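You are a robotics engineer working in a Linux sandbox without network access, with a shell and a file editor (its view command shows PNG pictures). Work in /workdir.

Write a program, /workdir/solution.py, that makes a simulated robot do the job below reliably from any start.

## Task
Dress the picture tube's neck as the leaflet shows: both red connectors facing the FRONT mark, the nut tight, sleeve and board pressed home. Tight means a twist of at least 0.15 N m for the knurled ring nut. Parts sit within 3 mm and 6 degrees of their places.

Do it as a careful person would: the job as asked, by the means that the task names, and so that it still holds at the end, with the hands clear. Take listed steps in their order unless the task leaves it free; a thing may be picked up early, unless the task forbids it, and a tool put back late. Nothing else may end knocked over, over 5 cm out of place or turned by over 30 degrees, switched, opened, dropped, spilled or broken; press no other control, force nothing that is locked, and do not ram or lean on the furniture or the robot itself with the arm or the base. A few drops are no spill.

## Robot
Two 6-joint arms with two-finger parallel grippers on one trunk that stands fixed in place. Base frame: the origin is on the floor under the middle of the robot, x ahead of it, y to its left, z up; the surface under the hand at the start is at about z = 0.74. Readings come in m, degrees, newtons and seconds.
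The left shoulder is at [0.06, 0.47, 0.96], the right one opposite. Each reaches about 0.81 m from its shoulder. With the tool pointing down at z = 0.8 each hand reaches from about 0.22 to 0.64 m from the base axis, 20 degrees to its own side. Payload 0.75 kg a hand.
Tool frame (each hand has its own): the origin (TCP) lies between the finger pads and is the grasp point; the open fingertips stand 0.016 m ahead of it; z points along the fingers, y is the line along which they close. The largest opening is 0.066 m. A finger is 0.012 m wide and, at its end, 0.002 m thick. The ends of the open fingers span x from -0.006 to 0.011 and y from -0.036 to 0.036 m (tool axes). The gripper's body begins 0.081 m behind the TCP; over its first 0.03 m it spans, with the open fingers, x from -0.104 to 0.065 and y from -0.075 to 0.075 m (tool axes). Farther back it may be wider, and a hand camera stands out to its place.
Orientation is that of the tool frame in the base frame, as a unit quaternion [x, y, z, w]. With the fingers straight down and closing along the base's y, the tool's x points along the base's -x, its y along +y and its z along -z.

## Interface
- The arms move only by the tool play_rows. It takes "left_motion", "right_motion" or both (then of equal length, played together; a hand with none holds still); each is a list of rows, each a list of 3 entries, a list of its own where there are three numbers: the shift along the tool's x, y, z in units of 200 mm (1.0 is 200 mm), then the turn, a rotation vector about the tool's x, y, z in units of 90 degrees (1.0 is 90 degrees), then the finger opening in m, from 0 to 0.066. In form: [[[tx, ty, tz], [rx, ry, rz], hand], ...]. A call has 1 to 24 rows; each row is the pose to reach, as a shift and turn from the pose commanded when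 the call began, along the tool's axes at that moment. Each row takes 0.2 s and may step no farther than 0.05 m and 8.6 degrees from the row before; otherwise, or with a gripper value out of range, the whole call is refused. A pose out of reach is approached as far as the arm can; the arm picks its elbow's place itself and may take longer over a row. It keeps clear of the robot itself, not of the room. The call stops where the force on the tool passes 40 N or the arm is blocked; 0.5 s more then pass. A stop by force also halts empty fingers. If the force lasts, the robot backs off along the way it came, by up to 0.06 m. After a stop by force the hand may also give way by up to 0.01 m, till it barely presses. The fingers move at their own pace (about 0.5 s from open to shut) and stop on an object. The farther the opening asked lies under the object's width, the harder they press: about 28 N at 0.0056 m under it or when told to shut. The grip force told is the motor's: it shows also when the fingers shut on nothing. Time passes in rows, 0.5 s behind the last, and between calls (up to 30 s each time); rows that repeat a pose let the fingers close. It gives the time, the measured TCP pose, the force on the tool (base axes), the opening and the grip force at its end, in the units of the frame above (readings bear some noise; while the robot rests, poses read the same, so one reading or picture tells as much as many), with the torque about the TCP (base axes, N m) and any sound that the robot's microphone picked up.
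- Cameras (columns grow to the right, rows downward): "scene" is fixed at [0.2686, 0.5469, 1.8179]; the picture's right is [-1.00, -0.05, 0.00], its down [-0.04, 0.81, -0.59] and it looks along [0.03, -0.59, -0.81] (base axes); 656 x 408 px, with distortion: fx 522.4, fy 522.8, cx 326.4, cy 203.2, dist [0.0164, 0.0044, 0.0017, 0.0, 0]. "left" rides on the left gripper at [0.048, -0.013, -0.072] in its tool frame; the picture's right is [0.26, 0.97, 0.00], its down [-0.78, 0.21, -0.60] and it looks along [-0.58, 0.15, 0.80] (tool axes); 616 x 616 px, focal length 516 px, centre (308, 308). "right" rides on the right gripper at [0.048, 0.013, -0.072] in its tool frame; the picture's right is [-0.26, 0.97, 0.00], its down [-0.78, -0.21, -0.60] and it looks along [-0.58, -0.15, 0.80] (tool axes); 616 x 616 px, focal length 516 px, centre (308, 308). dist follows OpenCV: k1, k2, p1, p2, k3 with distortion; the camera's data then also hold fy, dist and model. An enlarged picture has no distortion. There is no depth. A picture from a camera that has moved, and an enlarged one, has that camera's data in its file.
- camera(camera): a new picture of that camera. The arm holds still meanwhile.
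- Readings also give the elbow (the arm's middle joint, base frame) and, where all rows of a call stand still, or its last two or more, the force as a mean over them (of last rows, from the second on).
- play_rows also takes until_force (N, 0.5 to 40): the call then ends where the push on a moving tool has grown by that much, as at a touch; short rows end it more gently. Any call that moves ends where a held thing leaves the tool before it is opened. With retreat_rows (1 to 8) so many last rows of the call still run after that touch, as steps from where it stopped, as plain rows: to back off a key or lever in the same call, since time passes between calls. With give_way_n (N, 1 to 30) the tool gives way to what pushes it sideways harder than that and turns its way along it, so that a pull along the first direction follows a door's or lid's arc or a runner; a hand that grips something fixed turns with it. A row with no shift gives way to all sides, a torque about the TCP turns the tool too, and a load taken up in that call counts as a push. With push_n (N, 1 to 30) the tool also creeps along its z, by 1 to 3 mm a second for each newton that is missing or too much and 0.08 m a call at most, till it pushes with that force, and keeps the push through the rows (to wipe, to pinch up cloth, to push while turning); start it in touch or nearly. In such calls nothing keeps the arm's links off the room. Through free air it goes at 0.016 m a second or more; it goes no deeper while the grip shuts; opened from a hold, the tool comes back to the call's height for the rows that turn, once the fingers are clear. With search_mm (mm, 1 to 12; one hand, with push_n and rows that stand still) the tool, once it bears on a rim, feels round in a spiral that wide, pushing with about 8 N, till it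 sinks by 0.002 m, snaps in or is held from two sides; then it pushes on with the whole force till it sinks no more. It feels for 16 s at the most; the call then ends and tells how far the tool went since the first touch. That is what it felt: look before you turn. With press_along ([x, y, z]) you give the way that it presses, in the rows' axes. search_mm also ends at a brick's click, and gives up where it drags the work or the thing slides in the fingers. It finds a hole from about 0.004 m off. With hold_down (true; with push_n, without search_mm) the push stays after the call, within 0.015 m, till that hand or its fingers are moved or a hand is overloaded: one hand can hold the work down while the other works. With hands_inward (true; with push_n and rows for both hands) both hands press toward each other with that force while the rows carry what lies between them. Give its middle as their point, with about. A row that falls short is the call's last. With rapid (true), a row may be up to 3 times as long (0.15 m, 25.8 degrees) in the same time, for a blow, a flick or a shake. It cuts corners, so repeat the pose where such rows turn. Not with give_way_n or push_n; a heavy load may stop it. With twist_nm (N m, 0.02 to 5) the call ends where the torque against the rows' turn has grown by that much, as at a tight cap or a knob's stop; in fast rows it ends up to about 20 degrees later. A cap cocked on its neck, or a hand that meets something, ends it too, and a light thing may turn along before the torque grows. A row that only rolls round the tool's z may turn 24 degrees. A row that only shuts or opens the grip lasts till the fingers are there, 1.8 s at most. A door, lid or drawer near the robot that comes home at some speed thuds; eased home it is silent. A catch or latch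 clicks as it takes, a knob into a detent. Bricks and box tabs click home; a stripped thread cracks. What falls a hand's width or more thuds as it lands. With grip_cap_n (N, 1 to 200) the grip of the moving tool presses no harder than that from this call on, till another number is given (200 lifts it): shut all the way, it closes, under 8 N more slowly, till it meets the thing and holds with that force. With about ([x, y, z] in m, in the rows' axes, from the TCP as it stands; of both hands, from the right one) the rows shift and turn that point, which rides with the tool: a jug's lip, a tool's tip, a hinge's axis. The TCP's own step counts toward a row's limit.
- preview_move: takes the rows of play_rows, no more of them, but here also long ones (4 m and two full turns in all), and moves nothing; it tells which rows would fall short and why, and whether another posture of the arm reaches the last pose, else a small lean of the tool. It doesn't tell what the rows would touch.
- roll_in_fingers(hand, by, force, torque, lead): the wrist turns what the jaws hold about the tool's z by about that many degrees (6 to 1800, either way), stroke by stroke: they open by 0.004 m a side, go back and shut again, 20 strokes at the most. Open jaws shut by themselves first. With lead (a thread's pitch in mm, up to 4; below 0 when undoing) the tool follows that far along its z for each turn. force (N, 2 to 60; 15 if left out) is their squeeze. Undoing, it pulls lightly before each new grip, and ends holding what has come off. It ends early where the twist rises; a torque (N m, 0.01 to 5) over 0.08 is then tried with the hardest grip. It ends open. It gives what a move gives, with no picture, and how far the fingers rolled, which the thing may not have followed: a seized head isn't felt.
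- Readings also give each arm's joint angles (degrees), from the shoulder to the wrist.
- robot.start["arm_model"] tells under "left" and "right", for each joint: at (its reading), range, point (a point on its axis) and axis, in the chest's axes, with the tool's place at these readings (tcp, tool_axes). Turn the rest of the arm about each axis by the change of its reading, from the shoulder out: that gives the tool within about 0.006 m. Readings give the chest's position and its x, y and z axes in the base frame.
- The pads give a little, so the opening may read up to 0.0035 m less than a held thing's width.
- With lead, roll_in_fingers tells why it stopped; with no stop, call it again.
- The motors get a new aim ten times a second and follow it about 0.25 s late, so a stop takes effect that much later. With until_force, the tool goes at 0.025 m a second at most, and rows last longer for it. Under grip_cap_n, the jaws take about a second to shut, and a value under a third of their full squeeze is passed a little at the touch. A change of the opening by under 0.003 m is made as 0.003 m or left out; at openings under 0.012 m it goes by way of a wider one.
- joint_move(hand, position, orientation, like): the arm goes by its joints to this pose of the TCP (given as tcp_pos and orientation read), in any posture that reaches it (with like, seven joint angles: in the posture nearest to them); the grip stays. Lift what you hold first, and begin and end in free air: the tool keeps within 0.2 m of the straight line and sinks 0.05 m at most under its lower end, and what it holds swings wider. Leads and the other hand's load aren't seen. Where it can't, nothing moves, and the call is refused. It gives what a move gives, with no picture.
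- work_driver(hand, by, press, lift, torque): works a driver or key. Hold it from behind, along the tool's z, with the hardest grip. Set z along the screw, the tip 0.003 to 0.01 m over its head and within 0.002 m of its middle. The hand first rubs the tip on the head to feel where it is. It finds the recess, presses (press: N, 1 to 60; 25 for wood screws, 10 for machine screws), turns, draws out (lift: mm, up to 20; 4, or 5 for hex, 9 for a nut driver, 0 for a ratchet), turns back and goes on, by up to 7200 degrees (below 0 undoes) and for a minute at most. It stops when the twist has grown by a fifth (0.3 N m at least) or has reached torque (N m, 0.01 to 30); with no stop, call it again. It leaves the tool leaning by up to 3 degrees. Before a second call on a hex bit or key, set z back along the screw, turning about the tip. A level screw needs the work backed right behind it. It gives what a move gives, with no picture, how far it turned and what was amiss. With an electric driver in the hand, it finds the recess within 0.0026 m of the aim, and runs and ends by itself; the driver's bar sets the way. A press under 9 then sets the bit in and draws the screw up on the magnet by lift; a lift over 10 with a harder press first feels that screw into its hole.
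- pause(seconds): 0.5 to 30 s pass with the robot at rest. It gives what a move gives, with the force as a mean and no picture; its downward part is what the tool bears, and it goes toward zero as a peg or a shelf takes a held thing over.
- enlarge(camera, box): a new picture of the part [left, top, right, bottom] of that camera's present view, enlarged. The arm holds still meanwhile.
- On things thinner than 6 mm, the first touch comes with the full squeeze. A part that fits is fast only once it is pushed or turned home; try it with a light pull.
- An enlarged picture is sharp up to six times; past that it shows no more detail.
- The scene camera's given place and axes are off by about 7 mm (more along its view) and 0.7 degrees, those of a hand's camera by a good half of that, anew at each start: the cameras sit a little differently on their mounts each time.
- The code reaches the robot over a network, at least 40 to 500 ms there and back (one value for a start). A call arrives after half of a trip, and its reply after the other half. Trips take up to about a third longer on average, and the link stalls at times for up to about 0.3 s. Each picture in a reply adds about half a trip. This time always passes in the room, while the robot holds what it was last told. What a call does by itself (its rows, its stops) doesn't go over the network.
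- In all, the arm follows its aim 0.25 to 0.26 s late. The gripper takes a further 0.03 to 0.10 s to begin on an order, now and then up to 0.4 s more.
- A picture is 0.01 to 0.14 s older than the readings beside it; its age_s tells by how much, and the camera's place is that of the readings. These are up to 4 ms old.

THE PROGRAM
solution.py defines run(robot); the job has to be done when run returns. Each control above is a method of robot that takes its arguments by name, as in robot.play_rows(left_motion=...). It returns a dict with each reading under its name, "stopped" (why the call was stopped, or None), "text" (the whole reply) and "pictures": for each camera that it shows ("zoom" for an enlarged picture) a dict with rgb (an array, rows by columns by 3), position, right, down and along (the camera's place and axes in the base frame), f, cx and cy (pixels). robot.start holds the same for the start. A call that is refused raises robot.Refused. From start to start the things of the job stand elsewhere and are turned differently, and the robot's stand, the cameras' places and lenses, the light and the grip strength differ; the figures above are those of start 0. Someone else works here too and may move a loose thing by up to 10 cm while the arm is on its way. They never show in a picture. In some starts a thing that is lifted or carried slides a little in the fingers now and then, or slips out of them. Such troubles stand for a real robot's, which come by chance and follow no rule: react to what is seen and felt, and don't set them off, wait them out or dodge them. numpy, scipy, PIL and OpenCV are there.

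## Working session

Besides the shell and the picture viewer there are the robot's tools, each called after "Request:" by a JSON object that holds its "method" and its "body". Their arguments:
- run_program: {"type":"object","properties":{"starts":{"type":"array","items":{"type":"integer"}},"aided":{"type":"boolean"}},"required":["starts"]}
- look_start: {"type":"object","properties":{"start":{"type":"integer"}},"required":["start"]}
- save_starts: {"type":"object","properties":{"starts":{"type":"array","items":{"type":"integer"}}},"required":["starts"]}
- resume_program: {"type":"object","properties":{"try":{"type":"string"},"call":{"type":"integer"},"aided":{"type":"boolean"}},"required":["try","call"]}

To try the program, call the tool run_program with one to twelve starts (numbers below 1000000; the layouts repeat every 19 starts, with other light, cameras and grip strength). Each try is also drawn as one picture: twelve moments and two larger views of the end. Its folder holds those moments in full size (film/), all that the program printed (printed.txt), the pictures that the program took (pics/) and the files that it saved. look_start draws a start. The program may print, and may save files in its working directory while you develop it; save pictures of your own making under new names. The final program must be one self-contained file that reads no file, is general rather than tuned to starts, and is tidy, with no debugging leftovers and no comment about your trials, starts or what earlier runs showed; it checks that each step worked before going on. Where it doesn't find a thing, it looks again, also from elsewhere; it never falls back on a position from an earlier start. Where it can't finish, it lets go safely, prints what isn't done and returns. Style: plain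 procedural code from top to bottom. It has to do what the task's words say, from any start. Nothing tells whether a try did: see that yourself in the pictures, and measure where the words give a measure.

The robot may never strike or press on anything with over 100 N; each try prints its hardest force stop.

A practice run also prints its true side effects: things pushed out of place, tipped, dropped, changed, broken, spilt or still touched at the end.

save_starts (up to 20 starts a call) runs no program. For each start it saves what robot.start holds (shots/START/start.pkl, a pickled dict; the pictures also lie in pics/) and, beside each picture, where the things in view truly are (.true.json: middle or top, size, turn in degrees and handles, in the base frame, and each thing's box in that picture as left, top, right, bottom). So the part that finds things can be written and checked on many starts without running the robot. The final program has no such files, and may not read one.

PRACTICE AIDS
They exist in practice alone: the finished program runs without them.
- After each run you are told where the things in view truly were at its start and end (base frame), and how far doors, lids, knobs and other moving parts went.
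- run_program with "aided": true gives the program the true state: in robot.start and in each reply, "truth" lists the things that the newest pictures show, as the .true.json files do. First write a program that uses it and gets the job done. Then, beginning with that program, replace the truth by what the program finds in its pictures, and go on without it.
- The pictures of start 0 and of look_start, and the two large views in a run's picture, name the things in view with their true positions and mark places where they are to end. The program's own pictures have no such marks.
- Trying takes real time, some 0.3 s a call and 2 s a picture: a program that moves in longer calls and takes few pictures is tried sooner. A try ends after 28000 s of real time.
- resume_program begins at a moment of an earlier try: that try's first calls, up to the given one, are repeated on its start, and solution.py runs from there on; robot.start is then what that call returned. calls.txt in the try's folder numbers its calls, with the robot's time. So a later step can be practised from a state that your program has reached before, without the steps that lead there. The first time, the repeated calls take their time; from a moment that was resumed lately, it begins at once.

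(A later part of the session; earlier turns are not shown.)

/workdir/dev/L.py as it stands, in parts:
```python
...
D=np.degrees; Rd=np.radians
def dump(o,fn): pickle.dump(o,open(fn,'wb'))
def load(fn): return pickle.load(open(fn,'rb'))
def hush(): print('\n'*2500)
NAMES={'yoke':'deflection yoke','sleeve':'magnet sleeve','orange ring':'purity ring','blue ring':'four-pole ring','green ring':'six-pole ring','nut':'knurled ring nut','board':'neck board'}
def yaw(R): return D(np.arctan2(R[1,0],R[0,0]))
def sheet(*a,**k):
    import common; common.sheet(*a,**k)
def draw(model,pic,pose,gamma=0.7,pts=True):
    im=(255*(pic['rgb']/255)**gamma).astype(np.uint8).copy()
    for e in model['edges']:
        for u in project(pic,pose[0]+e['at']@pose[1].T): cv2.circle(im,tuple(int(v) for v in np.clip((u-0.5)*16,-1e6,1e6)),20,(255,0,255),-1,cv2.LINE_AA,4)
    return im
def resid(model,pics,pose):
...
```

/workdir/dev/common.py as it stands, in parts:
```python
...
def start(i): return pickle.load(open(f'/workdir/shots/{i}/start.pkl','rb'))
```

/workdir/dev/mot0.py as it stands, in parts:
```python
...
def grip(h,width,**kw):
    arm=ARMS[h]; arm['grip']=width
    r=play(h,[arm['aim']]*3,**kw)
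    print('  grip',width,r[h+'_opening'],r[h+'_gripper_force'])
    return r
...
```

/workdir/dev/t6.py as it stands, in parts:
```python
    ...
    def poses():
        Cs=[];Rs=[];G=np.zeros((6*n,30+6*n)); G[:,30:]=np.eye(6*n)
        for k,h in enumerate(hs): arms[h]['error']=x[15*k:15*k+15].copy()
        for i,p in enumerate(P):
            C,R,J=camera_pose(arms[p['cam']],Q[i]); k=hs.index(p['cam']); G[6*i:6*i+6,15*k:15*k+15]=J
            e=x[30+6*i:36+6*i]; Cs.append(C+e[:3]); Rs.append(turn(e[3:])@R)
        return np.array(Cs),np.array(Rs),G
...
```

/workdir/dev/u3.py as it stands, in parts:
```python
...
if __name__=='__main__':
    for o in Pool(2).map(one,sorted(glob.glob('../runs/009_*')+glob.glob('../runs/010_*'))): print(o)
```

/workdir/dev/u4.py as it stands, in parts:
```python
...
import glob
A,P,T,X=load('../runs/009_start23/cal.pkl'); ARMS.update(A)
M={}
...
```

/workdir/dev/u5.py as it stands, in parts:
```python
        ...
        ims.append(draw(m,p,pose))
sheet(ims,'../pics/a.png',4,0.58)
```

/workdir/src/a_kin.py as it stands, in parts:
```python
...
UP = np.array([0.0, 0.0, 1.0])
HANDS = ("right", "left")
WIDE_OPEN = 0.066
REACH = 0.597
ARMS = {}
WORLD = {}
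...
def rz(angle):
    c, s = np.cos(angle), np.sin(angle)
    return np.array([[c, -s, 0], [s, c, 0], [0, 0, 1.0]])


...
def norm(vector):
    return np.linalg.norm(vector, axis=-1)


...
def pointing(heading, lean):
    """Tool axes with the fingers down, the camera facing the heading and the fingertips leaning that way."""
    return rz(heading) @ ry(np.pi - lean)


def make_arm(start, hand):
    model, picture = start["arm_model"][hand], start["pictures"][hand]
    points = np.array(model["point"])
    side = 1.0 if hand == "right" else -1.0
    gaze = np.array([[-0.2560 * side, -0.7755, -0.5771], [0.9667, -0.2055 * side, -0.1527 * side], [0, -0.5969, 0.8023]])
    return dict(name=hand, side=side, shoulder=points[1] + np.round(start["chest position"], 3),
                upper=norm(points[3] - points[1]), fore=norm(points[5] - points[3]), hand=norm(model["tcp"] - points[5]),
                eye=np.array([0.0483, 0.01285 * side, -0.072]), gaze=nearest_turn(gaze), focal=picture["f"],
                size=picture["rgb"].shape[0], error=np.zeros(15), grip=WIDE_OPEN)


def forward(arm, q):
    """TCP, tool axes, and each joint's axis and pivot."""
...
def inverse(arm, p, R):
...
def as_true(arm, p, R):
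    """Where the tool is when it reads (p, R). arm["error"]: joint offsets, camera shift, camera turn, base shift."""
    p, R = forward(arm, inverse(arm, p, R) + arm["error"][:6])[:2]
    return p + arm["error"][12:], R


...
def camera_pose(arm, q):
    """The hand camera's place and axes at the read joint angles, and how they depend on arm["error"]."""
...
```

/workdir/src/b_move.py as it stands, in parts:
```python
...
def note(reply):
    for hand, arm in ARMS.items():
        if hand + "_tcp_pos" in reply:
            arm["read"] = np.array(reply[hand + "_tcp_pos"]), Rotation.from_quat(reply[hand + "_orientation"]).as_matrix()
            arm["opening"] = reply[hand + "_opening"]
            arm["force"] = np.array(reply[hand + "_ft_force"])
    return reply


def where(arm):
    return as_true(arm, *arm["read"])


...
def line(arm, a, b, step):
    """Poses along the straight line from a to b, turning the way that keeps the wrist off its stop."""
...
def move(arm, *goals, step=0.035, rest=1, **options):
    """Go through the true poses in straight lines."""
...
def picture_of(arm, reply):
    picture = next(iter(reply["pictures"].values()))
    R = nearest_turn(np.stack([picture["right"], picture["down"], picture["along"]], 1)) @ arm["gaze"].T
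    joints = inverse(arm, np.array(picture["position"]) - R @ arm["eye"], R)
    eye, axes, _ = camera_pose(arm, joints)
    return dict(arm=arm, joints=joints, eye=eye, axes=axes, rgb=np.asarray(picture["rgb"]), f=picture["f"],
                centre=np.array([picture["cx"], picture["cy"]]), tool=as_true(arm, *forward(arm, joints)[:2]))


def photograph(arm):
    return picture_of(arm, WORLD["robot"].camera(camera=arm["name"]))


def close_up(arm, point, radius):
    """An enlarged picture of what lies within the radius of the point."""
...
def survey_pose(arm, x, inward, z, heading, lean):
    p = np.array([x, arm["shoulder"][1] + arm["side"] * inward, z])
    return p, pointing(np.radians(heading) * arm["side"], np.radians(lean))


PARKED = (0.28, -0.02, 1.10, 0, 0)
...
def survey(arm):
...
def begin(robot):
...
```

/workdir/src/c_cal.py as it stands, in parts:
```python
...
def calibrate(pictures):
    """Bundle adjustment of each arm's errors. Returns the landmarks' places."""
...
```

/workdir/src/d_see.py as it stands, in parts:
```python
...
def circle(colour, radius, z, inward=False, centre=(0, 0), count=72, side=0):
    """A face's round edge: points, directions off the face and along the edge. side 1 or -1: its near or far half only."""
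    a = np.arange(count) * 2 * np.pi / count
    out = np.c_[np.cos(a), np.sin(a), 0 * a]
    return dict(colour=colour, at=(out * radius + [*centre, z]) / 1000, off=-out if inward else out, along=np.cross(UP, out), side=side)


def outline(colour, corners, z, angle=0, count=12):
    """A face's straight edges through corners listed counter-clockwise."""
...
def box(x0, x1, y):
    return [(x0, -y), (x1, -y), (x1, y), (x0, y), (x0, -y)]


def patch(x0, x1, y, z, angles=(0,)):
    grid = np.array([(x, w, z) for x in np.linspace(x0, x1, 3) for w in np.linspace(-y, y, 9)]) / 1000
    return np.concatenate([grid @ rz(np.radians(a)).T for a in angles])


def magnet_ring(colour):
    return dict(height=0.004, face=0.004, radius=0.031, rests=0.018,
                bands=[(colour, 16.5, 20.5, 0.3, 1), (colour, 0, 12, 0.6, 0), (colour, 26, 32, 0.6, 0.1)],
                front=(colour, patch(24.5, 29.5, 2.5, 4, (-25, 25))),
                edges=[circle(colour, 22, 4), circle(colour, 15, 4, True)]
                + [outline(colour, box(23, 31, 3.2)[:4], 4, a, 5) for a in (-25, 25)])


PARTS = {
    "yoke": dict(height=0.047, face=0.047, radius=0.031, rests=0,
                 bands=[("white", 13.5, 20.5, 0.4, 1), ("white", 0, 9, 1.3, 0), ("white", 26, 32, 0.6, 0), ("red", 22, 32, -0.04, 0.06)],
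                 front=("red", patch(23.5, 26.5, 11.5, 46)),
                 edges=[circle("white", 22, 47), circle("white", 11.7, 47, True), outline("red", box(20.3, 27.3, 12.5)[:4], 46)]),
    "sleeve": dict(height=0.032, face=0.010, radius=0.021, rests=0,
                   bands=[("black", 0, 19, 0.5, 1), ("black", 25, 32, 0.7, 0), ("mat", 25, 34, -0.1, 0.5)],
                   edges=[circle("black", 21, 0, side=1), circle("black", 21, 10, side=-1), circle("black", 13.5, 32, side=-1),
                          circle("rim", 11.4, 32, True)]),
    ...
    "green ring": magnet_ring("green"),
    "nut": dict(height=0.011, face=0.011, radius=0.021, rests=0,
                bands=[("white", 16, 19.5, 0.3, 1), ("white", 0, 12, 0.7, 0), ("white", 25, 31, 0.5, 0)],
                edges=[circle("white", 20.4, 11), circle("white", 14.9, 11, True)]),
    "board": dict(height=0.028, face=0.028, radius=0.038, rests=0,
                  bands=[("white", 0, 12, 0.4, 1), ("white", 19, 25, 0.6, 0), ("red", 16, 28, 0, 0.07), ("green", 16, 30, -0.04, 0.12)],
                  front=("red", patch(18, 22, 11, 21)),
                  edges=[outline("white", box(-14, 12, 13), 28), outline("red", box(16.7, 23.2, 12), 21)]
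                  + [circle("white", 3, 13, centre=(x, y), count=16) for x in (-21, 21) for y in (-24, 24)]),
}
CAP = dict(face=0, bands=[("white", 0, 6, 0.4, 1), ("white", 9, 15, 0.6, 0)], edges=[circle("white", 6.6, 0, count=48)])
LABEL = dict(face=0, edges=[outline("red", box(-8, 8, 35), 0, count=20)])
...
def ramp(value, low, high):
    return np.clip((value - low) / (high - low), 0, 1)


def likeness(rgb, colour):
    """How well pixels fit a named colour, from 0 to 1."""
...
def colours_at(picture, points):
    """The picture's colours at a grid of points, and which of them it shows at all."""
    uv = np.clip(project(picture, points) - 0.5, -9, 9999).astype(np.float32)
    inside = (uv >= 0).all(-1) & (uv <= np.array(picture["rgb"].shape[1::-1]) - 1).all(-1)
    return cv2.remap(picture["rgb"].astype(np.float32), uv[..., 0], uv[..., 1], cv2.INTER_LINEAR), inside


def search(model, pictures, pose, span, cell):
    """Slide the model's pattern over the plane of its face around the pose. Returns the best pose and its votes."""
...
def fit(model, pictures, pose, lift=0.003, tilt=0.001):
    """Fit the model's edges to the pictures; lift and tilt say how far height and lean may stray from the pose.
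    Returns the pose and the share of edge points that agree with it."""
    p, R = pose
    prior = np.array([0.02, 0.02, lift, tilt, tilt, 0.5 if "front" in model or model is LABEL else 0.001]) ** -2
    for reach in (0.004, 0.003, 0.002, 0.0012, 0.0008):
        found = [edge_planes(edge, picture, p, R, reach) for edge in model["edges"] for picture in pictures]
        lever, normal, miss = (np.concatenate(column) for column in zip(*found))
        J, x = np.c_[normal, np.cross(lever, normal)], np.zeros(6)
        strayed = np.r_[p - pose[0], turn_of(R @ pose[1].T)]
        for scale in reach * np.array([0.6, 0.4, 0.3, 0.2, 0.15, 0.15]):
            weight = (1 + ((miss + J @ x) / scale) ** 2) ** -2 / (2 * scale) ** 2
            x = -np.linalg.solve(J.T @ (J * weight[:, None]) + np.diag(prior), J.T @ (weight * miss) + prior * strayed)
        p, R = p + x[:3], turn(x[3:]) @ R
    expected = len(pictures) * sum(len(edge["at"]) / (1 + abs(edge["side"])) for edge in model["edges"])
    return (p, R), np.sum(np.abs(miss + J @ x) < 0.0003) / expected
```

```bash
cd /workdir/src && python - <<'EOF'
s=open('d_see.py').read()
a=s.index('CAP = dict'); b=s.index('HUES')
s=s[:a]+'''TUBE = dict(face=0, bands=[("white", 0, 6, 0.4, 1), ("white", 9, 15, 0.6, 0)], front=("red", patch(74, 84, 32, -195)),
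            edges=[circle("white", 6.6, 0, count=48), outline("red", box(71, 87, 35), -195, count=16)])
'''+s[b:]
s=s.replace(' or model is LABEL','')
open('d_see.py','w').write(s)
EOF
cd ../dev; cat > u7.py <<'EOF'
from L import *
import glob
im=np.full((700,1400,3),255,np.uint8); ims=[]
for run in sorted(glob.glob('../runs/009_*')+glob.glob('../runs/010_*')):
    A,P,T,X=load(run+'/cal.pkl')
    pose,v=search(TUBE,P,(np.array([0.42,0,0.944]),np.eye(3)),(0.2,0.4),0.002)
    y0=yaw(pose[1]); pose,q=fit(TUBE,P,pose)
    Y=(X-pose[0])@pose[1]+[0,0,0.204]
    far=X[(X[:,2]>0.78)&(X[:,2]<1.03)&(norm(Y[:,:2])>0.13)&(X[:,0]>0.3)]
    rng=np.random.default_rng(0); best=np.zeros(len(far),bool)
    for k in range(300):
        a=far[rng.choice(len(far),3,replace=False)]; n=np.cross(a[1]-a[0],a[2]-a[0]); n/=norm(n)+1e-12
        m=np.abs((far-a[0])@n)<0.004
        if m.sum()>best.sum(): best=m
    Z=far[best]; c=Z.mean(0); n=np.linalg.svd(Z-c)[2][2]; n*=np.sign(n[2]); side=np.cross(UP,n); side/=norm(side); up=np.cross(n,side)
    print(run[-7:],pose[0],'%.0f %.1f q%.2f'%(y0,yaw(pose[1]),q),'leaf',best.sum(),len(far),'lean %.1f dir %.0f'%(D(np.arcsin(n[2])),D(np.arctan2(n[1],n[0]))),'width %.3f ztop %.3f'%(np.ptp(Z@side),Z[:,2].max()),'dist %.3f'%((pose[0]-[0,0,0.204]-c)@n/norm(n[:2])), 'mid',c+side*(((Z-c)@side).max()+((Z-c)@side).min())/2+up*(0.873-c[2])/up[2])
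    for y in Y:
        if abs(y[0])<0.17 and abs(y[1])<0.17:
            cv2.circle(im,(int(350+y[0]*2000),int(600-y[2]*2000)),1,(0,0,0),-1); cv2.circle(im,(int(1050+y[1]*2000),int(600-y[2]*2000)),1,(0,0,0),-1)
for z in range(0,220,20): cv2.line(im,(0,600-2*z),(1400,600-2*z),(255,200,200)); cv2.putText(im,str(z),(0,600-2*z),0,0.4,(255,0,0))
for x in range(-160,170,20):
    for o in (350,1050): cv2.line(im,(o+2*x,150),(o+2*x,620),(255,200,200)); cv2.putText(im,str(x),(o+2*x-12,640),0,0.35,(255,0,0))
sheet([im[140:660]],'../pics/a.png',1)
EOF
python u7.py
```

```text
start19 [ 0.3585 -0.2135  0.9439] 176 179.5 q0.07 leaf 173 173 lean 29.9 dir 160 width 0.400 ztop 1.004 dist 0.174 mid [ 0.5971 -0.2914  0.873 ]
start20 [ 0.4047 -0.0618  0.943 ] 178 179.8 q0.07 leaf 411 411 lean 30.0 dir 168 width 0.389 ztop 1.001 dist 0.155 mid [ 0.6187 -0.1752  0.873 ]
start21 [ 0.4078 -0.159   0.943 ] 180 -179.8 q0.08 leaf 411 411 lean 30.1 dir 179 width 0.395 ztop 1.001 dist 0.214 mid [ 0.7016 -0.0854  0.873 ]
start22 [ 0.4064 -0.0571  0.9426] -178 -179.4 q0.09 leaf 313 313 lean 30.1 dir -171 width 0.395 ztop 1.000 dist 0.175 mid [ 0.6635 -0.0613  0.873 ]
start23 [ 0.456  -0.0114  0.9446] -178 179.7 q0.09 leaf 308 310 lean 29.6 dir -169 width 0.404 ztop 1.007 dist 0.223 mid [0.7464 0.0571 0.873 ]
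start24 [ 0.3587 -0.1583  0.9436] -176 -179.5 q0.07 leaf 341 341 lean 29.9 dir 172 width 0.376 ztop 1.004 dist 0.213 mid [ 0.6623 -0.0727  0.873 ]
start25 [ 0.4615 -0.009   0.9454] -176 -178.3 q0.08 leaf 313 313 lean 29.5 dir 179 width 0.400 ztop 1.008 dist 0.178 mid [0.7153 0.0632 0.873 ]
start26 [ 0.3954 -0.187   0.9458] 136 135.2 q0.09 leaf 227 235 lean 29.8 dir 141 width 0.358 ztop 0.952 dist 0.238 mid [ 0.5992 -0.4323  0.873 ]
start27 [ 0.4073 -0.1589  0.9439] -178 -178.8 q0.08 leaf 385 385 lean 29.9 dir -175 width 0.373 ztop 1.004 dist 0.199 mid [ 0.6782 -0.0879  0.873 ]
start28 [ 0.4069 -0.1633  0.9437] -178 178.8 q0.10 leaf 217 217 lean 29.9 dir 175 width 0.372 ztop 1.004 dist 0.202 mid [ 0.6792 -0.2465  0.873 ]
start29 [ 0.3564 -0.0616  0.9435] 178 179.8 q0.05 leaf 425 425 lean 30.3 dir -176 width 0.369 ztop 0.999 dist 0.224 mid [ 0.663 -0.109  0.873]
start30 [ 0.5083 -0.062   0.9447] 180 179.8 q0.14 leaf 414 414 lean 29.9 dir 178 width 0.401 ztop 1.003 dist 0.114 mid [0.7015 0.0299 0.873 ]
start31 [ 0.3606 -0.0046  0.9438] -178 -179.1 q0.05 leaf 313 314 lean 30.1 dir -171 width 0.399 ztop 1.000 dist 0.239 mid [0.6743 0.0362 0.873 ]
start32 [ 0.3576 -0.1108  0.9443] 180 179.6 q0.06 leaf 419 419 lean 30.3 dir -178 width 0.414 ztop 1.000 dist 0.208 mid [ 0.6397 -0.0288  0.873 ]
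start33 [ 0.401  -0.0578  0.9433] 180 -178.9 q0.07 leaf 361 361 lean 29.9 dir 176 width 0.382 ztop 1.003 dist 0.210 mid [ 0.6878 -0.0713  0.873 ]
start34 [ 0.3558 -0.105   0.9442] -178 -178.9 q0.06 leaf 313 313 lean 29.8 dir 167 width 0.395 ztop 1.004 dist 0.194 mid [ 0.6237 -0.1445  0.873 ]
start35 [ 0.3571 -0.1006  0.9438] -178 -177.7 q0.07 leaf 352 352 lean 31.3 dir 176 width 0.432 ztop 1.005 dist 0.193 mid [ 0.6276 -0.1593  0.873 ]
start36 [ 0.3564 -0.1582  0.9465] -172 -173.7 q0.04 leaf 158 158 lean 30.2 dir -177 width 0.372 ztop 1.001 dist 0.233 mid [ 0.6674 -0.1863  0.873 ]
start37 [ 0.4086 -0.0114  0.9444] 180 179.7 q0.08 leaf 450 450 lean 29.9 dir -165 width 0.394 ztop 1.004 dist 0.128 mid [ 0.645  -0.1012  0.873 ]
```

View /workdir/pics/a.png

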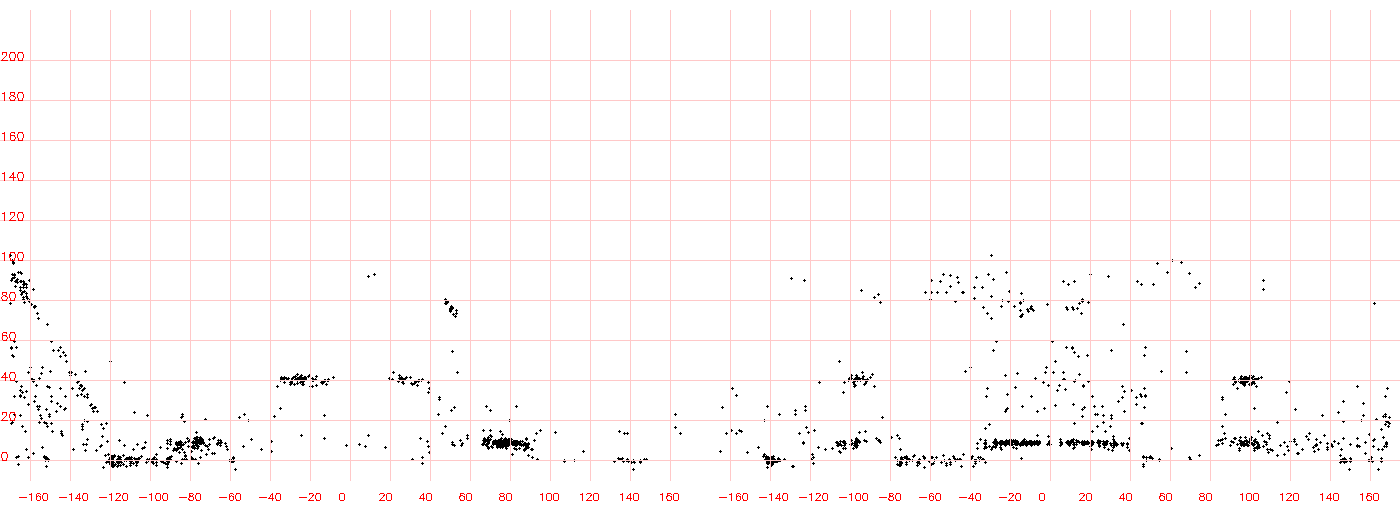

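```bash
cd /workdir/src && python - <<'EOF'
s=open('d_see.py').read()
s=s.replace('''    return dict(height=0.004, face=0.004, radius=0.031, rests=0.018,''','''    return dict(height=0.004, face=0.004, radius=0.031, rests=0.018, width=0.044, pinch=0.002, bite=0.004, turns=AROUND_FRONT,''')
s=s.replace('''"yoke": dict(height=0.047, face=0.047, radius=0.031, rests=0,''','''"yoke": dict(height=0.047, face=0.047, radius=0.031, rests=0, width=0.044, pinch=0.041, bite=0.008, turns=AROUND_FRONT,''')
s=s.replace('''"sleeve": dict(height=0.032, face=0.010, radius=0.021, rests=0,''','''"sleeve": dict(height=0.032, face=0.010, radius=0.021, rests=0, width=0.0286, pinch=0.022, bite=0.009, turns=[0],''')
s=s.replace('''"nut": dict(height=0.011, face=0.011, radius=0.021, rests=0,''','''"nut": dict(height=0.011, face=0.011, radius=0.021, rests=0, width=0.041, pinch=0.007, bite=0.004, turns=[0],''')
s=s.replace('''"board": dict(height=0.028, face=0.028, radius=0.038, rests=0,''','''"board": dict(height=0.028, face=0.028, radius=0.038, rests=0, width=0.026, pinch=0.0245, bite=0.004, turns=[0, 180],''')
s=s.replace('''PARTS = {''','''AROUND_FRONT = [0, 10, -10, 20, -20, 180, 170, -170, 160, -160]
PARTS = {''')
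s=s.replace('''circle("black", 21, 0, side=1), circle("black", 21, 10, side=-1)''','''circle("black", 20.5, 0, side=1), circle("black", 20.5, 10, side=-1)''')
s=s.replace('circle("white", 20.4, 11), circle("white", 14.9, 11, True)','circle("white", 20.5, 11), circle("white", 14.8, 11, True)')
s=s.replace('circle("white", 22, 47), circle("white", 11.7, 47, True)','circle("white", 21.9, 47), circle("white", 11.6, 47, True)')
s=s.replace('circle(colour, 22, 4), circle(colour, 15, 4, True)','circle(colour, 21.9, 4), circle(colour, 15.1, 4, True)')
s=s.replace('box(-14, 12, 13), 28','box(-15.5, 11.5, 13), 28')
open('d_see.py','w').write(s)
s=open('b_move.py').read()
s=s.replace('''            arm["read"] = np.array(reply[hand + "_tcp_pos"]), Rotation.from_quat(reply[hand + "_orientation"]).as_matrix()
''','''            arm["read"] = np.array(reply[hand + "_tcp_pos"]), Rotation.from_quat(reply[hand + "_orientation"]).as_matrix()
''')
s=s.replace('''    return as_true(arm, *arm["read"])
''','''    return as_true(arm, arm["read"][0] + arm["drift"], arm["read"][1])
''')
s=s.replace('''    eye, axes, _ = camera_pose(arm, joints)
    return dict(''','''    eye, axes, _ = camera_pose(arm, joints)
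    arm["drift"] = forward(arm, joints)[0] - arm["read"][0]
    return dict(''')
open('b_move.py','w').write(s)
s=open('a_kin.py').read()
s=s.replace('error=np.zeros(15), grip=WIDE_OPEN','error=np.zeros(15), drift=np.zeros(3), grip=WIDE_OPEN')
open('a_kin.py','w').write(s)
EOF
cat > e_plan.py <<'EOF'


# ---------------------------------------------------------------- choosing grips that are in reach and clear of things

TRAVEL = 0.295
HEADINGS = np.radians(np.arange(0, 360, 10))
LEANS = np.radians([0, 7, 14, 21, 28, 35, -10, -20])
LOW_LIMITS, HIGH_LIMITS = np.radians([-120, -60, 0, -75, 28, -160]), np.radians([120, 68, 135, 75, 120, 160])


def gripper_points(opening):
    """Points on the fingers, the camera, the gripper's body and the wrist, in the tool frame."""
    points = [(x * (1 + 1.5 * s), side * (opening / 2 + y * (0.003 + 0.03 * s)), 0.016 - 0.097 * s)
              for s in (0, 0.15, 0.3, 0.5, 0.75) for x in (-0.006, 0.011) for y in (0, 1) for side in (-1, 1)]
    points += [(x, y, -0.081) for x in np.linspace(-0.104, 0.065, 7) for y in np.linspace(-0.075, 0.075, 6)]
    points += [(x, y, -0.115) for x in (-0.104, 0.075) for y in (-0.075, -0.025, 0.025, 0.075)]
    points += [(x, y, -0.06) for x in (0.035, 0.065) for y in (-0.03, 0, 0.03)]
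    points += [(0.04 * np.cos(a), 0.04 * np.sin(a), z) for z in (-0.15, -0.19) for a in np.arange(6) * np.pi / 3]
    return np.array(points)


def obstacles(but=None, neck=True):
    """Each obstacle is what lies under a rounded rectangle: its middle, axes, half sizes and corner radius."""
    (cap, axes), table = WORLD["tube"], WORLD["table"]
    foot = np.r_[cap[:2], table]
    things = [(np.array([-0.3, 0, 0.835]), np.eye(3), 0.485, 1.0, 0), (foot + 0.010 * UP, axes, 0.090, 0.108, 0),
              (foot + 0.042 * UP, axes, 0.042, 0.107, 0), (foot + 0.085 * UP, axes, 0.040, 0.060, 0.028)]
    if neck:
        things += [(cap, axes, 0, 0, 0.025), (cap - 0.04 * UP, axes, 0, 0, 0.032)]
    things += WORLD["leaflet"]
    for name, (p, _) in WORLD["loose"].items():
        if name != but:
            things.append((p + PARTS[name]["height"] * UP, np.eye(3), 0, 0, PARTS[name]["radius"]))
    for name, p in WORLD["pegs"].items():
        if but not in WORLD["loose"] or norm(p - WORLD["loose"][but][0]) > 0.03:
            things.append((p + 0.006 * UP, np.eye(3), 0, 0, 0.016))
    return [np.array(column) for column in zip(*things)]


def clearance(points, things):
    middle, axes, half_x, half_y, radius = things
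    local = (points - middle[:, None]) @ axes
    beside = np.hypot(np.maximum(np.abs(local[..., 0]) - half_x[:, None], 0), np.maximum(np.abs(local[..., 1]) - half_y[:, None], 0))
    return np.hypot(np.maximum(beside - radius[:, None], 0), np.maximum(local[..., 2], 0)).min()


def stretch(arm, p, R):
    return norm(p - arm["hand"] * R[:, 2] - arm["shoulder"] - arm["error"][12:])


def reachable(arm, p, R):
    if stretch(arm, p, R) > REACH:
        return False
    q = inverse(arm, p, R)
    return bool((q > LOW_LIMITS).all() and (q < HIGH_LIMITS).all() and norm((p - arm["hand"] * R[:, 2] - arm["shoulder"])[:2]) > 0.12)


def overhead(arm, p, R):
    """The pose at travelling height over p, drawn in toward the shoulder as far as its reach needs."""
    top = np.r_[p[:2], max(p[2], WORLD["table"] + TRAVEL)]
    inward = np.r_[(arm["shoulder"] - top + arm["hand"] * R[:, 2])[:2], 0]
    while stretch(arm, top, R) > REACH - 0.004 and norm(top - p) < 0.5:
        top = top + inward / norm(inward) * 0.004
    return top, R


def grip_pose(name, place, heading, lean):
    """The tool's pose that pinches a part which stands at that place."""
    R = pointing(heading, lean)
    return place + PARTS[name]["pinch"] * UP - (0.016 - PARTS[name]["bite"]) * R[:, 2], R


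def way_in(arm, p, R):
    """From travelling height to a grip: overhead, the pose to look from, and just above the part."""
    look = p - 0.06 * R[:, 2]
    return [overhead(arm, look, R), (look, R), (p + 0.022 * UP, R)]


def path_cost(arm, name, poses, things):
    """How awkward a path is; infinite where it is out of reach or touches something."""
    if not all(reachable(arm, *pose) for pose in poses):
        return np.inf
    R, hand = poses[0][1], gripper_points(min(WIDE_OPEN, PARTS[name]["width"] + 0.016))
    places = np.concatenate([np.linspace(a[0], b[0], 2 + int(norm(a[0] - b[0]) / 0.03)) for a, b in zip(poses, poses[1:])])
    pivots = forward(arm, inverse(arm, *poses[-1]))[3]
    forearm = np.linspace(pivots[2], pivots[3], 10) + arm["error"][12:]
    gap = min(clearance((places[:, None] + hand @ R.T).reshape(-1, 3), things), clearance(forearm, things) - 0.045)
    if gap < 0.003:
        return np.inf
    return 20 * ramp(gap, 0.02, 0.003) + 8 * ramp(max(stretch(arm, *pose) for pose in poses[1:]), 0.57, REACH)


def table_costs(arm, name, place, things):
    """The cost of gripping a part at this place, by heading and lean."""
    costs = np.full((len(HEADINGS), len(LEANS)), np.inf)
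    for (i, heading), (j, lean) in itertools.product(enumerate(HEADINGS), enumerate(LEANS)):
        pose = grip_pose(name, place, heading, lean)
        if reachable(arm, *pose):
            costs[i, j] = path_cost(arm, name, way_in(arm, *pose) + [pose], things) + np.degrees(abs(lean)) * 0.2
    return costs


def neck_costs(arm, name):
    """The cost of bringing a part down over the neck, by heading and lean."""
    costs, things = np.full((len(HEADINGS), len(LEANS)), np.inf), obstacles(but=name, neck=False)
    for (i, heading), (j, lean) in itertools.product(enumerate(HEADINGS), enumerate(LEANS)):
        path = [grip_pose(name, WORLD["tube"][0] + z * UP, heading, lean) for z in (0.012, 0, SEATS[name])]
        if lean >= 0:
            costs[i, j] = path_cost(arm, name, path, things) + np.degrees(lean) * 0.4
    return costs


def free_spots(name):
    """Bare places on the mat, well apart, where a part can be set down for a new grip."""
    things, spots = obstacles(but=name), []
    grid = np.array([(x, y, WORLD["table"]) for x in np.arange(0.26, 0.53, 0.02) for y in np.arange(-0.40, 0.41, 0.02)])
    around = grid[:, None] + np.array([(0, 0, 0)] + [rz(a)[:, 0] * 0.045 for a in np.arange(8) * np.pi / 4])
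    mat = sum(likeness(colours_at(picture, around)[0], "mat") for picture in WORLD["pictures"]).min(1) > 1
    far = np.max([norm((grid - arm["shoulder"])[:, :2]) for arm in ARMS.values()], 0)
    for spot in grid[mat][np.argsort(far[mat])]:
        if clearance(spot[None], things) > PARTS[name]["radius"] + 0.022 and all(norm(spot - s) > 0.055 for s in spots):
            spots.append(spot)
    return spots[:12]


def plan(name):
    """The next leg of the part's cheapest way onto the neck: arm, the hand's turn against the part, lean, and where
    to set it down (None: onto the neck). A round part's turn is the hand's heading at each end."""
    model, (place, axes), count = PARTS[name], WORLD["loose"][name], len(HEADINGS)
    things, keyed = obstacles(but=name), "front" in model
    turns = [round(t / 10) for t in model["turns"]]

    def by_yaw(costs):
        """[the part's yaw, turn, lean]"""
        if not keyed:
            return np.broadcast_to(costs.min(0), (count, 1, len(LEANS)))
        return np.stack([np.roll(costs, -t, 0) + 2 * abs(np.sin(HEADINGS[t])) for t in turns], 1)

    yaw, front = (round(np.arctan2(R[1, 0], R[0, 0]) / HEADINGS[1]) % count for R in (axes, WORLD["tube"][1]))
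    main = WORLD["main"]
    at_neck, here = neck_costs(main, name), {main["name"]: table_costs(main, name, place, things)}
    ending = by_yaw(at_neck)[front]
    total = by_yaw(here[main["name"]])[yaw] + ending
    best = (total.min(), main["name"], *np.unravel_index(total.argmin(), total.shape), None, front, at_neck)
    if best[0] > (60 if "ring" in name else 40):
        spots = free_spots(name)
        there = {hand: [table_costs(arm, name, spot, things) for spot in spots] for hand, arm in ARMS.items()}
        legs = {hand: np.array([by_yaw(costs) for costs in there[hand]]).reshape(len(spots), count, len(turns), len(LEANS)) for hand in HANDS}
        onward = (legs[main["name"]] + ending).min((2, 3))
        for hand in HANDS:
            arriving = (legs[hand] + onward[..., None, None]).min((0, 1), initial=np.inf)
            onward = np.minimum(onward, (legs[hand] + arriving).min((2, 3)) + 40)
        for hand in HANDS if spots else ():
            if hand not in here:
                here[hand] = table_costs(ARMS[hand], name, place, things)
            total = by_yaw(here[hand])[yaw] + legs[hand] + onward[..., None, None] + 25
            if total.min() < best[0]:
                spot, spot_yaw, t, l = np.unravel_index(total.argmin(), total.shape)
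                best = (total.min(), hand, t, l, spots[spot], spot_yaw, there[hand][spot])
    cost, hand, t, l, spot, end_yaw, end_costs = best
    if not np.isfinite(cost):
        raise RuntimeError(f"no free way to take the {name} to the neck")
    leg = dict(arm=ARMS[hand], lean=LEANS[l], spot=spot, cost=cost)
    if keyed:
        return dict(leg, turn=HEADINGS[turns[t]], end=WORLD["tube"][1] if spot is None else rz(HEADINGS[end_yaw]))
    return dict(leg, turn=HEADINGS[here[hand][:, l].argmin()], end=rz(HEADINGS[end_costs[:, l].argmin()]))


SEATS = {"yoke": -0.124, "sleeve": -0.077, "orange ring": -0.067, "blue ring": -0.063, "green ring": -0.059, "nut": -0.055, "board": -0.013}
EOF
cat > f_find.py <<'EOF'


# ---------------------------------------------------------------- taking stock

def find_leaflet(points):
    """The leaflet as an obstacle: the plane through the raised landmarks away from the tube."""
    raised = points[(points[:, 2] > WORLD["table"] + 0.05) & (points[:, 0] > 0.3) & (norm((points - WORLD["tube"][0])[:, :2]) > 0.13)]
    best, random = raised[:0], np.random.default_rng(0)
    for _ in range(300 if len(raised) > 20 else 0):
        a, b, c = raised[random.choice(len(raised), 3, replace=False)]
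        normal = np.cross(b - a, c - a)
        best = max(best, raised[np.abs((raised - a) @ normal) < 0.004 * norm(normal)], key=len)
    if len(best) < 20:
        return []
    middle = best.mean(0)
    normal = np.linalg.svd(best - middle, full_matrices=False)[2][2]
    normal *= np.sign(normal[2])
    side = np.cross(UP, normal) / norm(normal[:2])
    slope, across = np.cross(normal, side), (best - middle) @ side
    middle = middle + side * (across.max() + across.min()) / 2 + slope * (WORLD["table"] + 0.133 - middle[2]) / slope[2]
    return [(middle, np.c_[side, slope, normal], max(0.43 - np.ptp(across) / 2, 0.22), 0.158, 0)]


def look_at(arm, point, heading, lean, distance):
    R = pointing(heading, lean)
    return point - distance * R[:, 2], R


def take_stock():
    """Survey the table with both hands, calibrate them, and find the tube, the leaflet and the parts."""
    for arm in ARMS.values():
        move(arm, survey_pose(arm, *PARKED))
    pictures = WORLD["pictures"] = [picture for arm in ARMS.values() for picture in survey(arm)]
    calibrate(pictures)
    tube, votes = search(TUBE, pictures, (np.array([0.42, 0, 0.944]), np.eye(3)), (0.2, 0.4), 0.002)
    if votes < 1:
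        raise RuntimeError("the tube's neck is not in view")
    arm = WORLD["main"] = min(ARMS.values(), key=lambda a: norm(a["shoulder"] - tube[0]))
    bearing = np.arctan2(*(tube[0] - arm["shoulder"])[1::-1])
    close, near = [], []
    for swing, lean, distance in ((-60, 0, 0.07), (-35, 25, 0.06), (0, 30, 0.10), (40, 20, 0.07), (65, -5, 0.09), (0, 0, 0.05), (-30, -12, 0.10)):
        p, R = look_at(arm, tube[0], bearing + np.radians(swing) * arm["side"], np.radians(lean), distance)
        while stretch(arm, p, R) > REACH - 0.01:
            p = p - rz(bearing)[:, 0] * 0.005
        move(arm, overhead(arm, p, R) if "table" in WORLD else (np.r_[p[:2], 1.05], R), (p, R), rest=3)
        near.append(photograph(arm))
        close.append(close_up(arm, tube[0], 0.018))
    pictures += near
    points = calibrate(pictures)
    for picture in close:
        picture["eye"], picture["axes"], _ = camera_pose(arm, picture["joints"])
    tube = fit(TUBE, pictures, search(TUBE, pictures, tube, 0.02, 0.001)[0])[0]
    cap, agree = fit(dict(edges=TUBE["edges"][:1]), close, tube)
    WORLD.update(tube=(cap[0], tube[1]), table=cap[0][2] - 0.204, loose={}, pegs={}, close=close, agree=agree)
    WORLD["leaflet"] = find_leaflet(points)
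    for name, model in PARTS.items():
        pose, votes = search(model, pictures, (np.array([0.45, 0, WORLD["table"] + model["rests"]]), np.eye(3)), (0.28, 0.68), 0.002)
        WORLD["loose"][name] = pose
        WORLD.setdefault("votes", {})[name] = votes
        if model["rests"]:
            WORLD["pegs"][name] = pose[0]
    move(arm, survey_pose(arm, *PARKED))
EOF
cat >> ../dev/L.py <<'EOF'
def save_world(fn='world.pkl'): dump((ARMS,{k:v for k,v in WORLD.items() if k!='robot'}),fn)
def load_world(fn):
    A,W=load(fn); r=WORLD.get('robot'); old={h:dict(a) for h,a in ARMS.items()}
    ARMS.clear(); ARMS.update(A); WORLD.update(W)
    for h in old:
        for k in ('read','aim','opening','force'): ARMS[h][k]=old[h][k]
EOF
cat > /workdir/solution.py <<'EOF'
import sys
sys.path.insert(0,'/workdir/dev')
from L import *
def run(robot):
    begin(robot); take_stock(); WORLD['truth']=robot.start.get('truth'); save_world(); hush()
EOF
```

```text
(no output)
```

Request:
{"method": "run_program", "body": {"starts": [35,23,26,21], "aided": true}}

```text
start 35: the program ran to its end; ended at 153 s after 70 calls; force stops 0; side effects: none; picture: runs/014_start35/film.png
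truly, at the start (base frame, m): deflection yoke middle [0.44, 0.05, 0.763], turned -158.0 degrees; purity ring middle [0.391, -0.406, 0.76], turned -78.0 degrees; four-pole ring middle [0.397, -0.272, 0.76], turned -113.0 degrees; six-pole ring middle [0.394, -0.34, 0.76], turned -88.0 degrees; magnet sleeve middle [0.399, 0.132, 0.756], turned -97.0 degrees; knurled ring nut middle [0.235, -0.318, 0.745], turned -86.0 degrees; neck board middle [0.299, 0.143, 0.754], turned -129.0 degrees; peg board middle [0.397, -0.34, 0.752], turned -93.0 degrees
truly, at the end (base frame, m): deflection yoke middle [0.44, 0.05, 0.763], turned -158.0 degrees; purity ring middle [0.391, -0.406, 0.76], turned -78.0 degrees; four-pole ring middle [0.397, -0.272, 0.76], turned -113.0 degrees; six-pole ring middle [0.394, -0.34, 0.76], turned -88.0 degrees; magnet sleeve middle [0.399, 0.132, 0.756], turned -97.0 degrees; knurled ring nut middle [0.235, -0.318, 0.745], turned -86.0 degrees; neck board middle [0.299, 0.143, 0.754], turned -129.0 degrees; peg board middle [0.397, -0.34, 0.752], turned -93.0 degrees

start 23: the program ran to its end; ended at 143 s after 70 calls; force stops 0; side effects: none; picture: runs/014_start23/film.png
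truly, at the start (base frame, m): deflection yoke middle [0.581, 0.093, 0.763], turned 124.0 degrees; purity ring middle [0.503, -0.33, 0.76], turned -95.0 degrees; four-pole ring middle [0.549, -0.205, 0.76], turned -130.0 degrees; six-pole ring middle [0.526, -0.268, 0.76], turned -105.0 degrees; magnet sleeve middle [0.482, 0.218, 0.756], turned -32.0 degrees; knurled ring nut middle [0.3, -0.16, 0.745], turned -156.0 degrees; neck board middle [0.291, 0.196, 0.754], turned -118.0 degrees
truly, at the end (base frame, m): deflection yoke middle [0.581, 0.093, 0.763], turned 124.0 degrees; purity ring middle [0.503, -0.33, 0.76], turned -95.0 degrees; four-pole ring middle [0.549, -0.205, 0.76], turned -130.0 degrees; six-pole ring middle [0.526, -0.268, 0.76], turned -105.0 degrees; magnet sleeve middle [0.482, 0.218, 0.756], turned -32.0 degrees; knurled ring nut middle [0.3, -0.16, 0.745], turned -156.0 degrees; neck board middle [0.291, 0.196, 0.754], turned -118.0 degrees

start 26: the program ran to its end; ended at 131 s after 70 calls; force stops 0; side effects: none; picture: runs/014_start26/film.png
truly, at the start (base frame, m): deflection yoke middle [0.525, -0.271, 0.763], turned -120.0 degrees; purity ring middle [0.243, -0.494, 0.76], turned -94.0 degrees; four-pole ring middle [0.287, -0.367, 0.76], turned -129.0 degrees; six-pole ring middle [0.265, -0.431, 0.76], turned -104.0 degrees; magnet sleeve middle [0.641, -0.153, 0.756], turned -154.0 degrees; knurled ring nut middle [0.232, -0.221, 0.745], turned 100.0 degrees; neck board middle [0.46, 0.088, 0.754], turned 155.0 degrees; leaflet middle [0.598, -0.464, 0.873], turned -129.0 degrees; peg board middle [0.268, -0.432, 0.752], turned -109.0 degrees
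truly, at the end (base frame, m): deflection yoke middle [0.525, -0.271, 0.763], turned -120.0 degrees; purity ring middle [0.243, -0.494, 0.76], turned -94.0 degrees; four-pole ring middle [0.287, -0.367, 0.76], turned -129.0 degrees; six-pole ring middle [0.265, -0.431, 0.76], turned -104.0 degrees; magnet sleeve middle [0.641, -0.153, 0.756], turned -154.0 degrees; knurled ring nut middle [0.232, -0.221, 0.745], turned 100.0 degrees; neck board middle [0.46, 0.088, 0.754], turned 155.0 degrees; peg board middle [0.268, -0.432, 0.752], turned -109.0 degrees; leaflet middle [0.598, -0.464, 0.873], turned -129.0 degrees

start 21: the program ran to its end; ended at 145 s after 70 calls; force stops 0; side effects: none; picture: runs/014_start21/film.png
truly, at the start (base frame, m): deflection yoke middle [0.529, -0.083, 0.763], turned 114.0 degrees; purity ring middle [0.542, -0.504, 0.76], turned -51.0 degrees; four-pole ring middle [0.487, -0.381, 0.76], turned -86.0 degrees; six-pole ring middle [0.514, -0.443, 0.76], turned -61.0 degrees; magnet sleeve middle [0.441, 0.066, 0.756], turned -76.0 degrees; knurled ring nut middle [0.383, -0.359, 0.745], turned -124.0 degrees; neck board middle [0.355, 0.025, 0.754], turned -116.0 degrees
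truly, at the end (base frame, m): deflection yoke middle [0.529, -0.083, 0.763], turned 114.0 degrees; purity ring middle [0.542, -0.504, 0.76], turned -51.0 degrees; four-pole ring middle [0.487, -0.381, 0.76], turned -86.0 degrees; six-pole ring middle [0.514, -0.443, 0.76], turned -61.0 degrees; magnet sleeve middle [0.441, 0.066, 0.756], turned -76.0 degrees; knurled ring nut middle [0.383, -0.359, 0.745], turned -124.0 degrees; neck board middle [0.355, 0.025, 0.754], turned -116.0 degrees; peg board middle [0.517, -0.441, 0.752], turned -66.0 degrees
```

```bash
cd /workdir/dev; cat > u8.py <<'EOF'
from L import *
import glob
ims=[]
for run in sorted(glob.glob('../runs/%s_*'%sys.argv[1])):
    ARMS.clear(); load_world(run+'/world.pkl'); print(run[-7:],WORLD['tube'][0],'%.1f'%yaw(WORLD['tube'][1]),'agree %.2f'%WORLD['agree'],{k[:3]:round(float(v),1) for k,v in WORLD['votes'].items()})
    m=dict(edges=TUBE['edges'][:1]); print(resid(m,WORLD['close'],WORLD['tube']))
    ims+=[draw(m,p,WORLD['tube'],1) for p in WORLD['close']]
    for n in PARTS:
        t0=time.time(); l=plan(n); t=[t for t in WORLD['truth'] if t['name']==NAMES[n]][0]
        print('  ',n,((WORLD['loose'][n][0]-t['centre'])[:2]*1000).round(),l['arm']['name'],'lean %.0f turn %.0f end %.0f cost %.0f'%(D(l['lean']),D(l['turn']),yaw(l['end']),l['cost']),l['spot'],'%.1fs'%(time.time()-t0))
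        WORLD['loose'].pop(n)
sheet(ims,'../pics/a.png',7,0.32)
EOF
python u8.py 014
```

```text
start21 [ 0.4075 -0.1593  0.9461] -179.3 agree 0.50 {'yok': 12.1, 'sle': 9.9, 'ora': 6.7, 'blu': 9.2, 'gre': 7.5, 'nut': 10.5, 'boa': 5.6}
['whi  0.71(48)  0.04(39)  0.11(43)  0.00(48)  0.49(48)  0.65(47)  0.62(48)']
   yoke [-2.  0.] right lean 14 turn 10 end -179 cost 26 None 0.2s
   sleeve [-2.  3.] left lean 7 turn 0 end 140 cost 31 [0.26   0.     0.7421] 3.3s
   orange ring [1. 5.] right lean 0 turn 200 end -179 cost 19 None 0.3s
   blue ring [2. 2.] right lean 0 turn 160 end -179 cost 16 None 0.3s
   green ring [1. 2.] right lean 0 turn 180 end -179 cost 7 None 0.3s
   nut [0. 2.] right lean 0 turn 0 end 0 cost 0 None 0.3s
   board [0. 0.] left lean 0 turn 180 end 0 cost 25 [0.26   0.     0.7421] 2.8s
start23 [ 0.455  -0.0105  0.9449] -179.2 agree 0.25 {'yok': 7.7, 'sle': 9.7, 'ora': 10.8, 'blu': 11.1, 'gre': 10.3, 'nut': 7.7, 'boa': 5.5}
['whi   -    0.24(29)  0.47(42)  0.51(48)   -    0.55(41)  0.63(32)']Traceback (most recent call last):
  File "/workdir/dev/u8.py", line 9, in <module>
    t0=time.time(); l=plan(n); t=[t for t in WORLD['truth'] if t['name']==NAMES[n]][0]
                      ~~~~^^^
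  File "/workdir/src/e_plan.py", line 162, in plan
    raise RuntimeError(f"no free way to take the {name} to the neck")
RuntimeError: no free way to take the yoke to the neck
```

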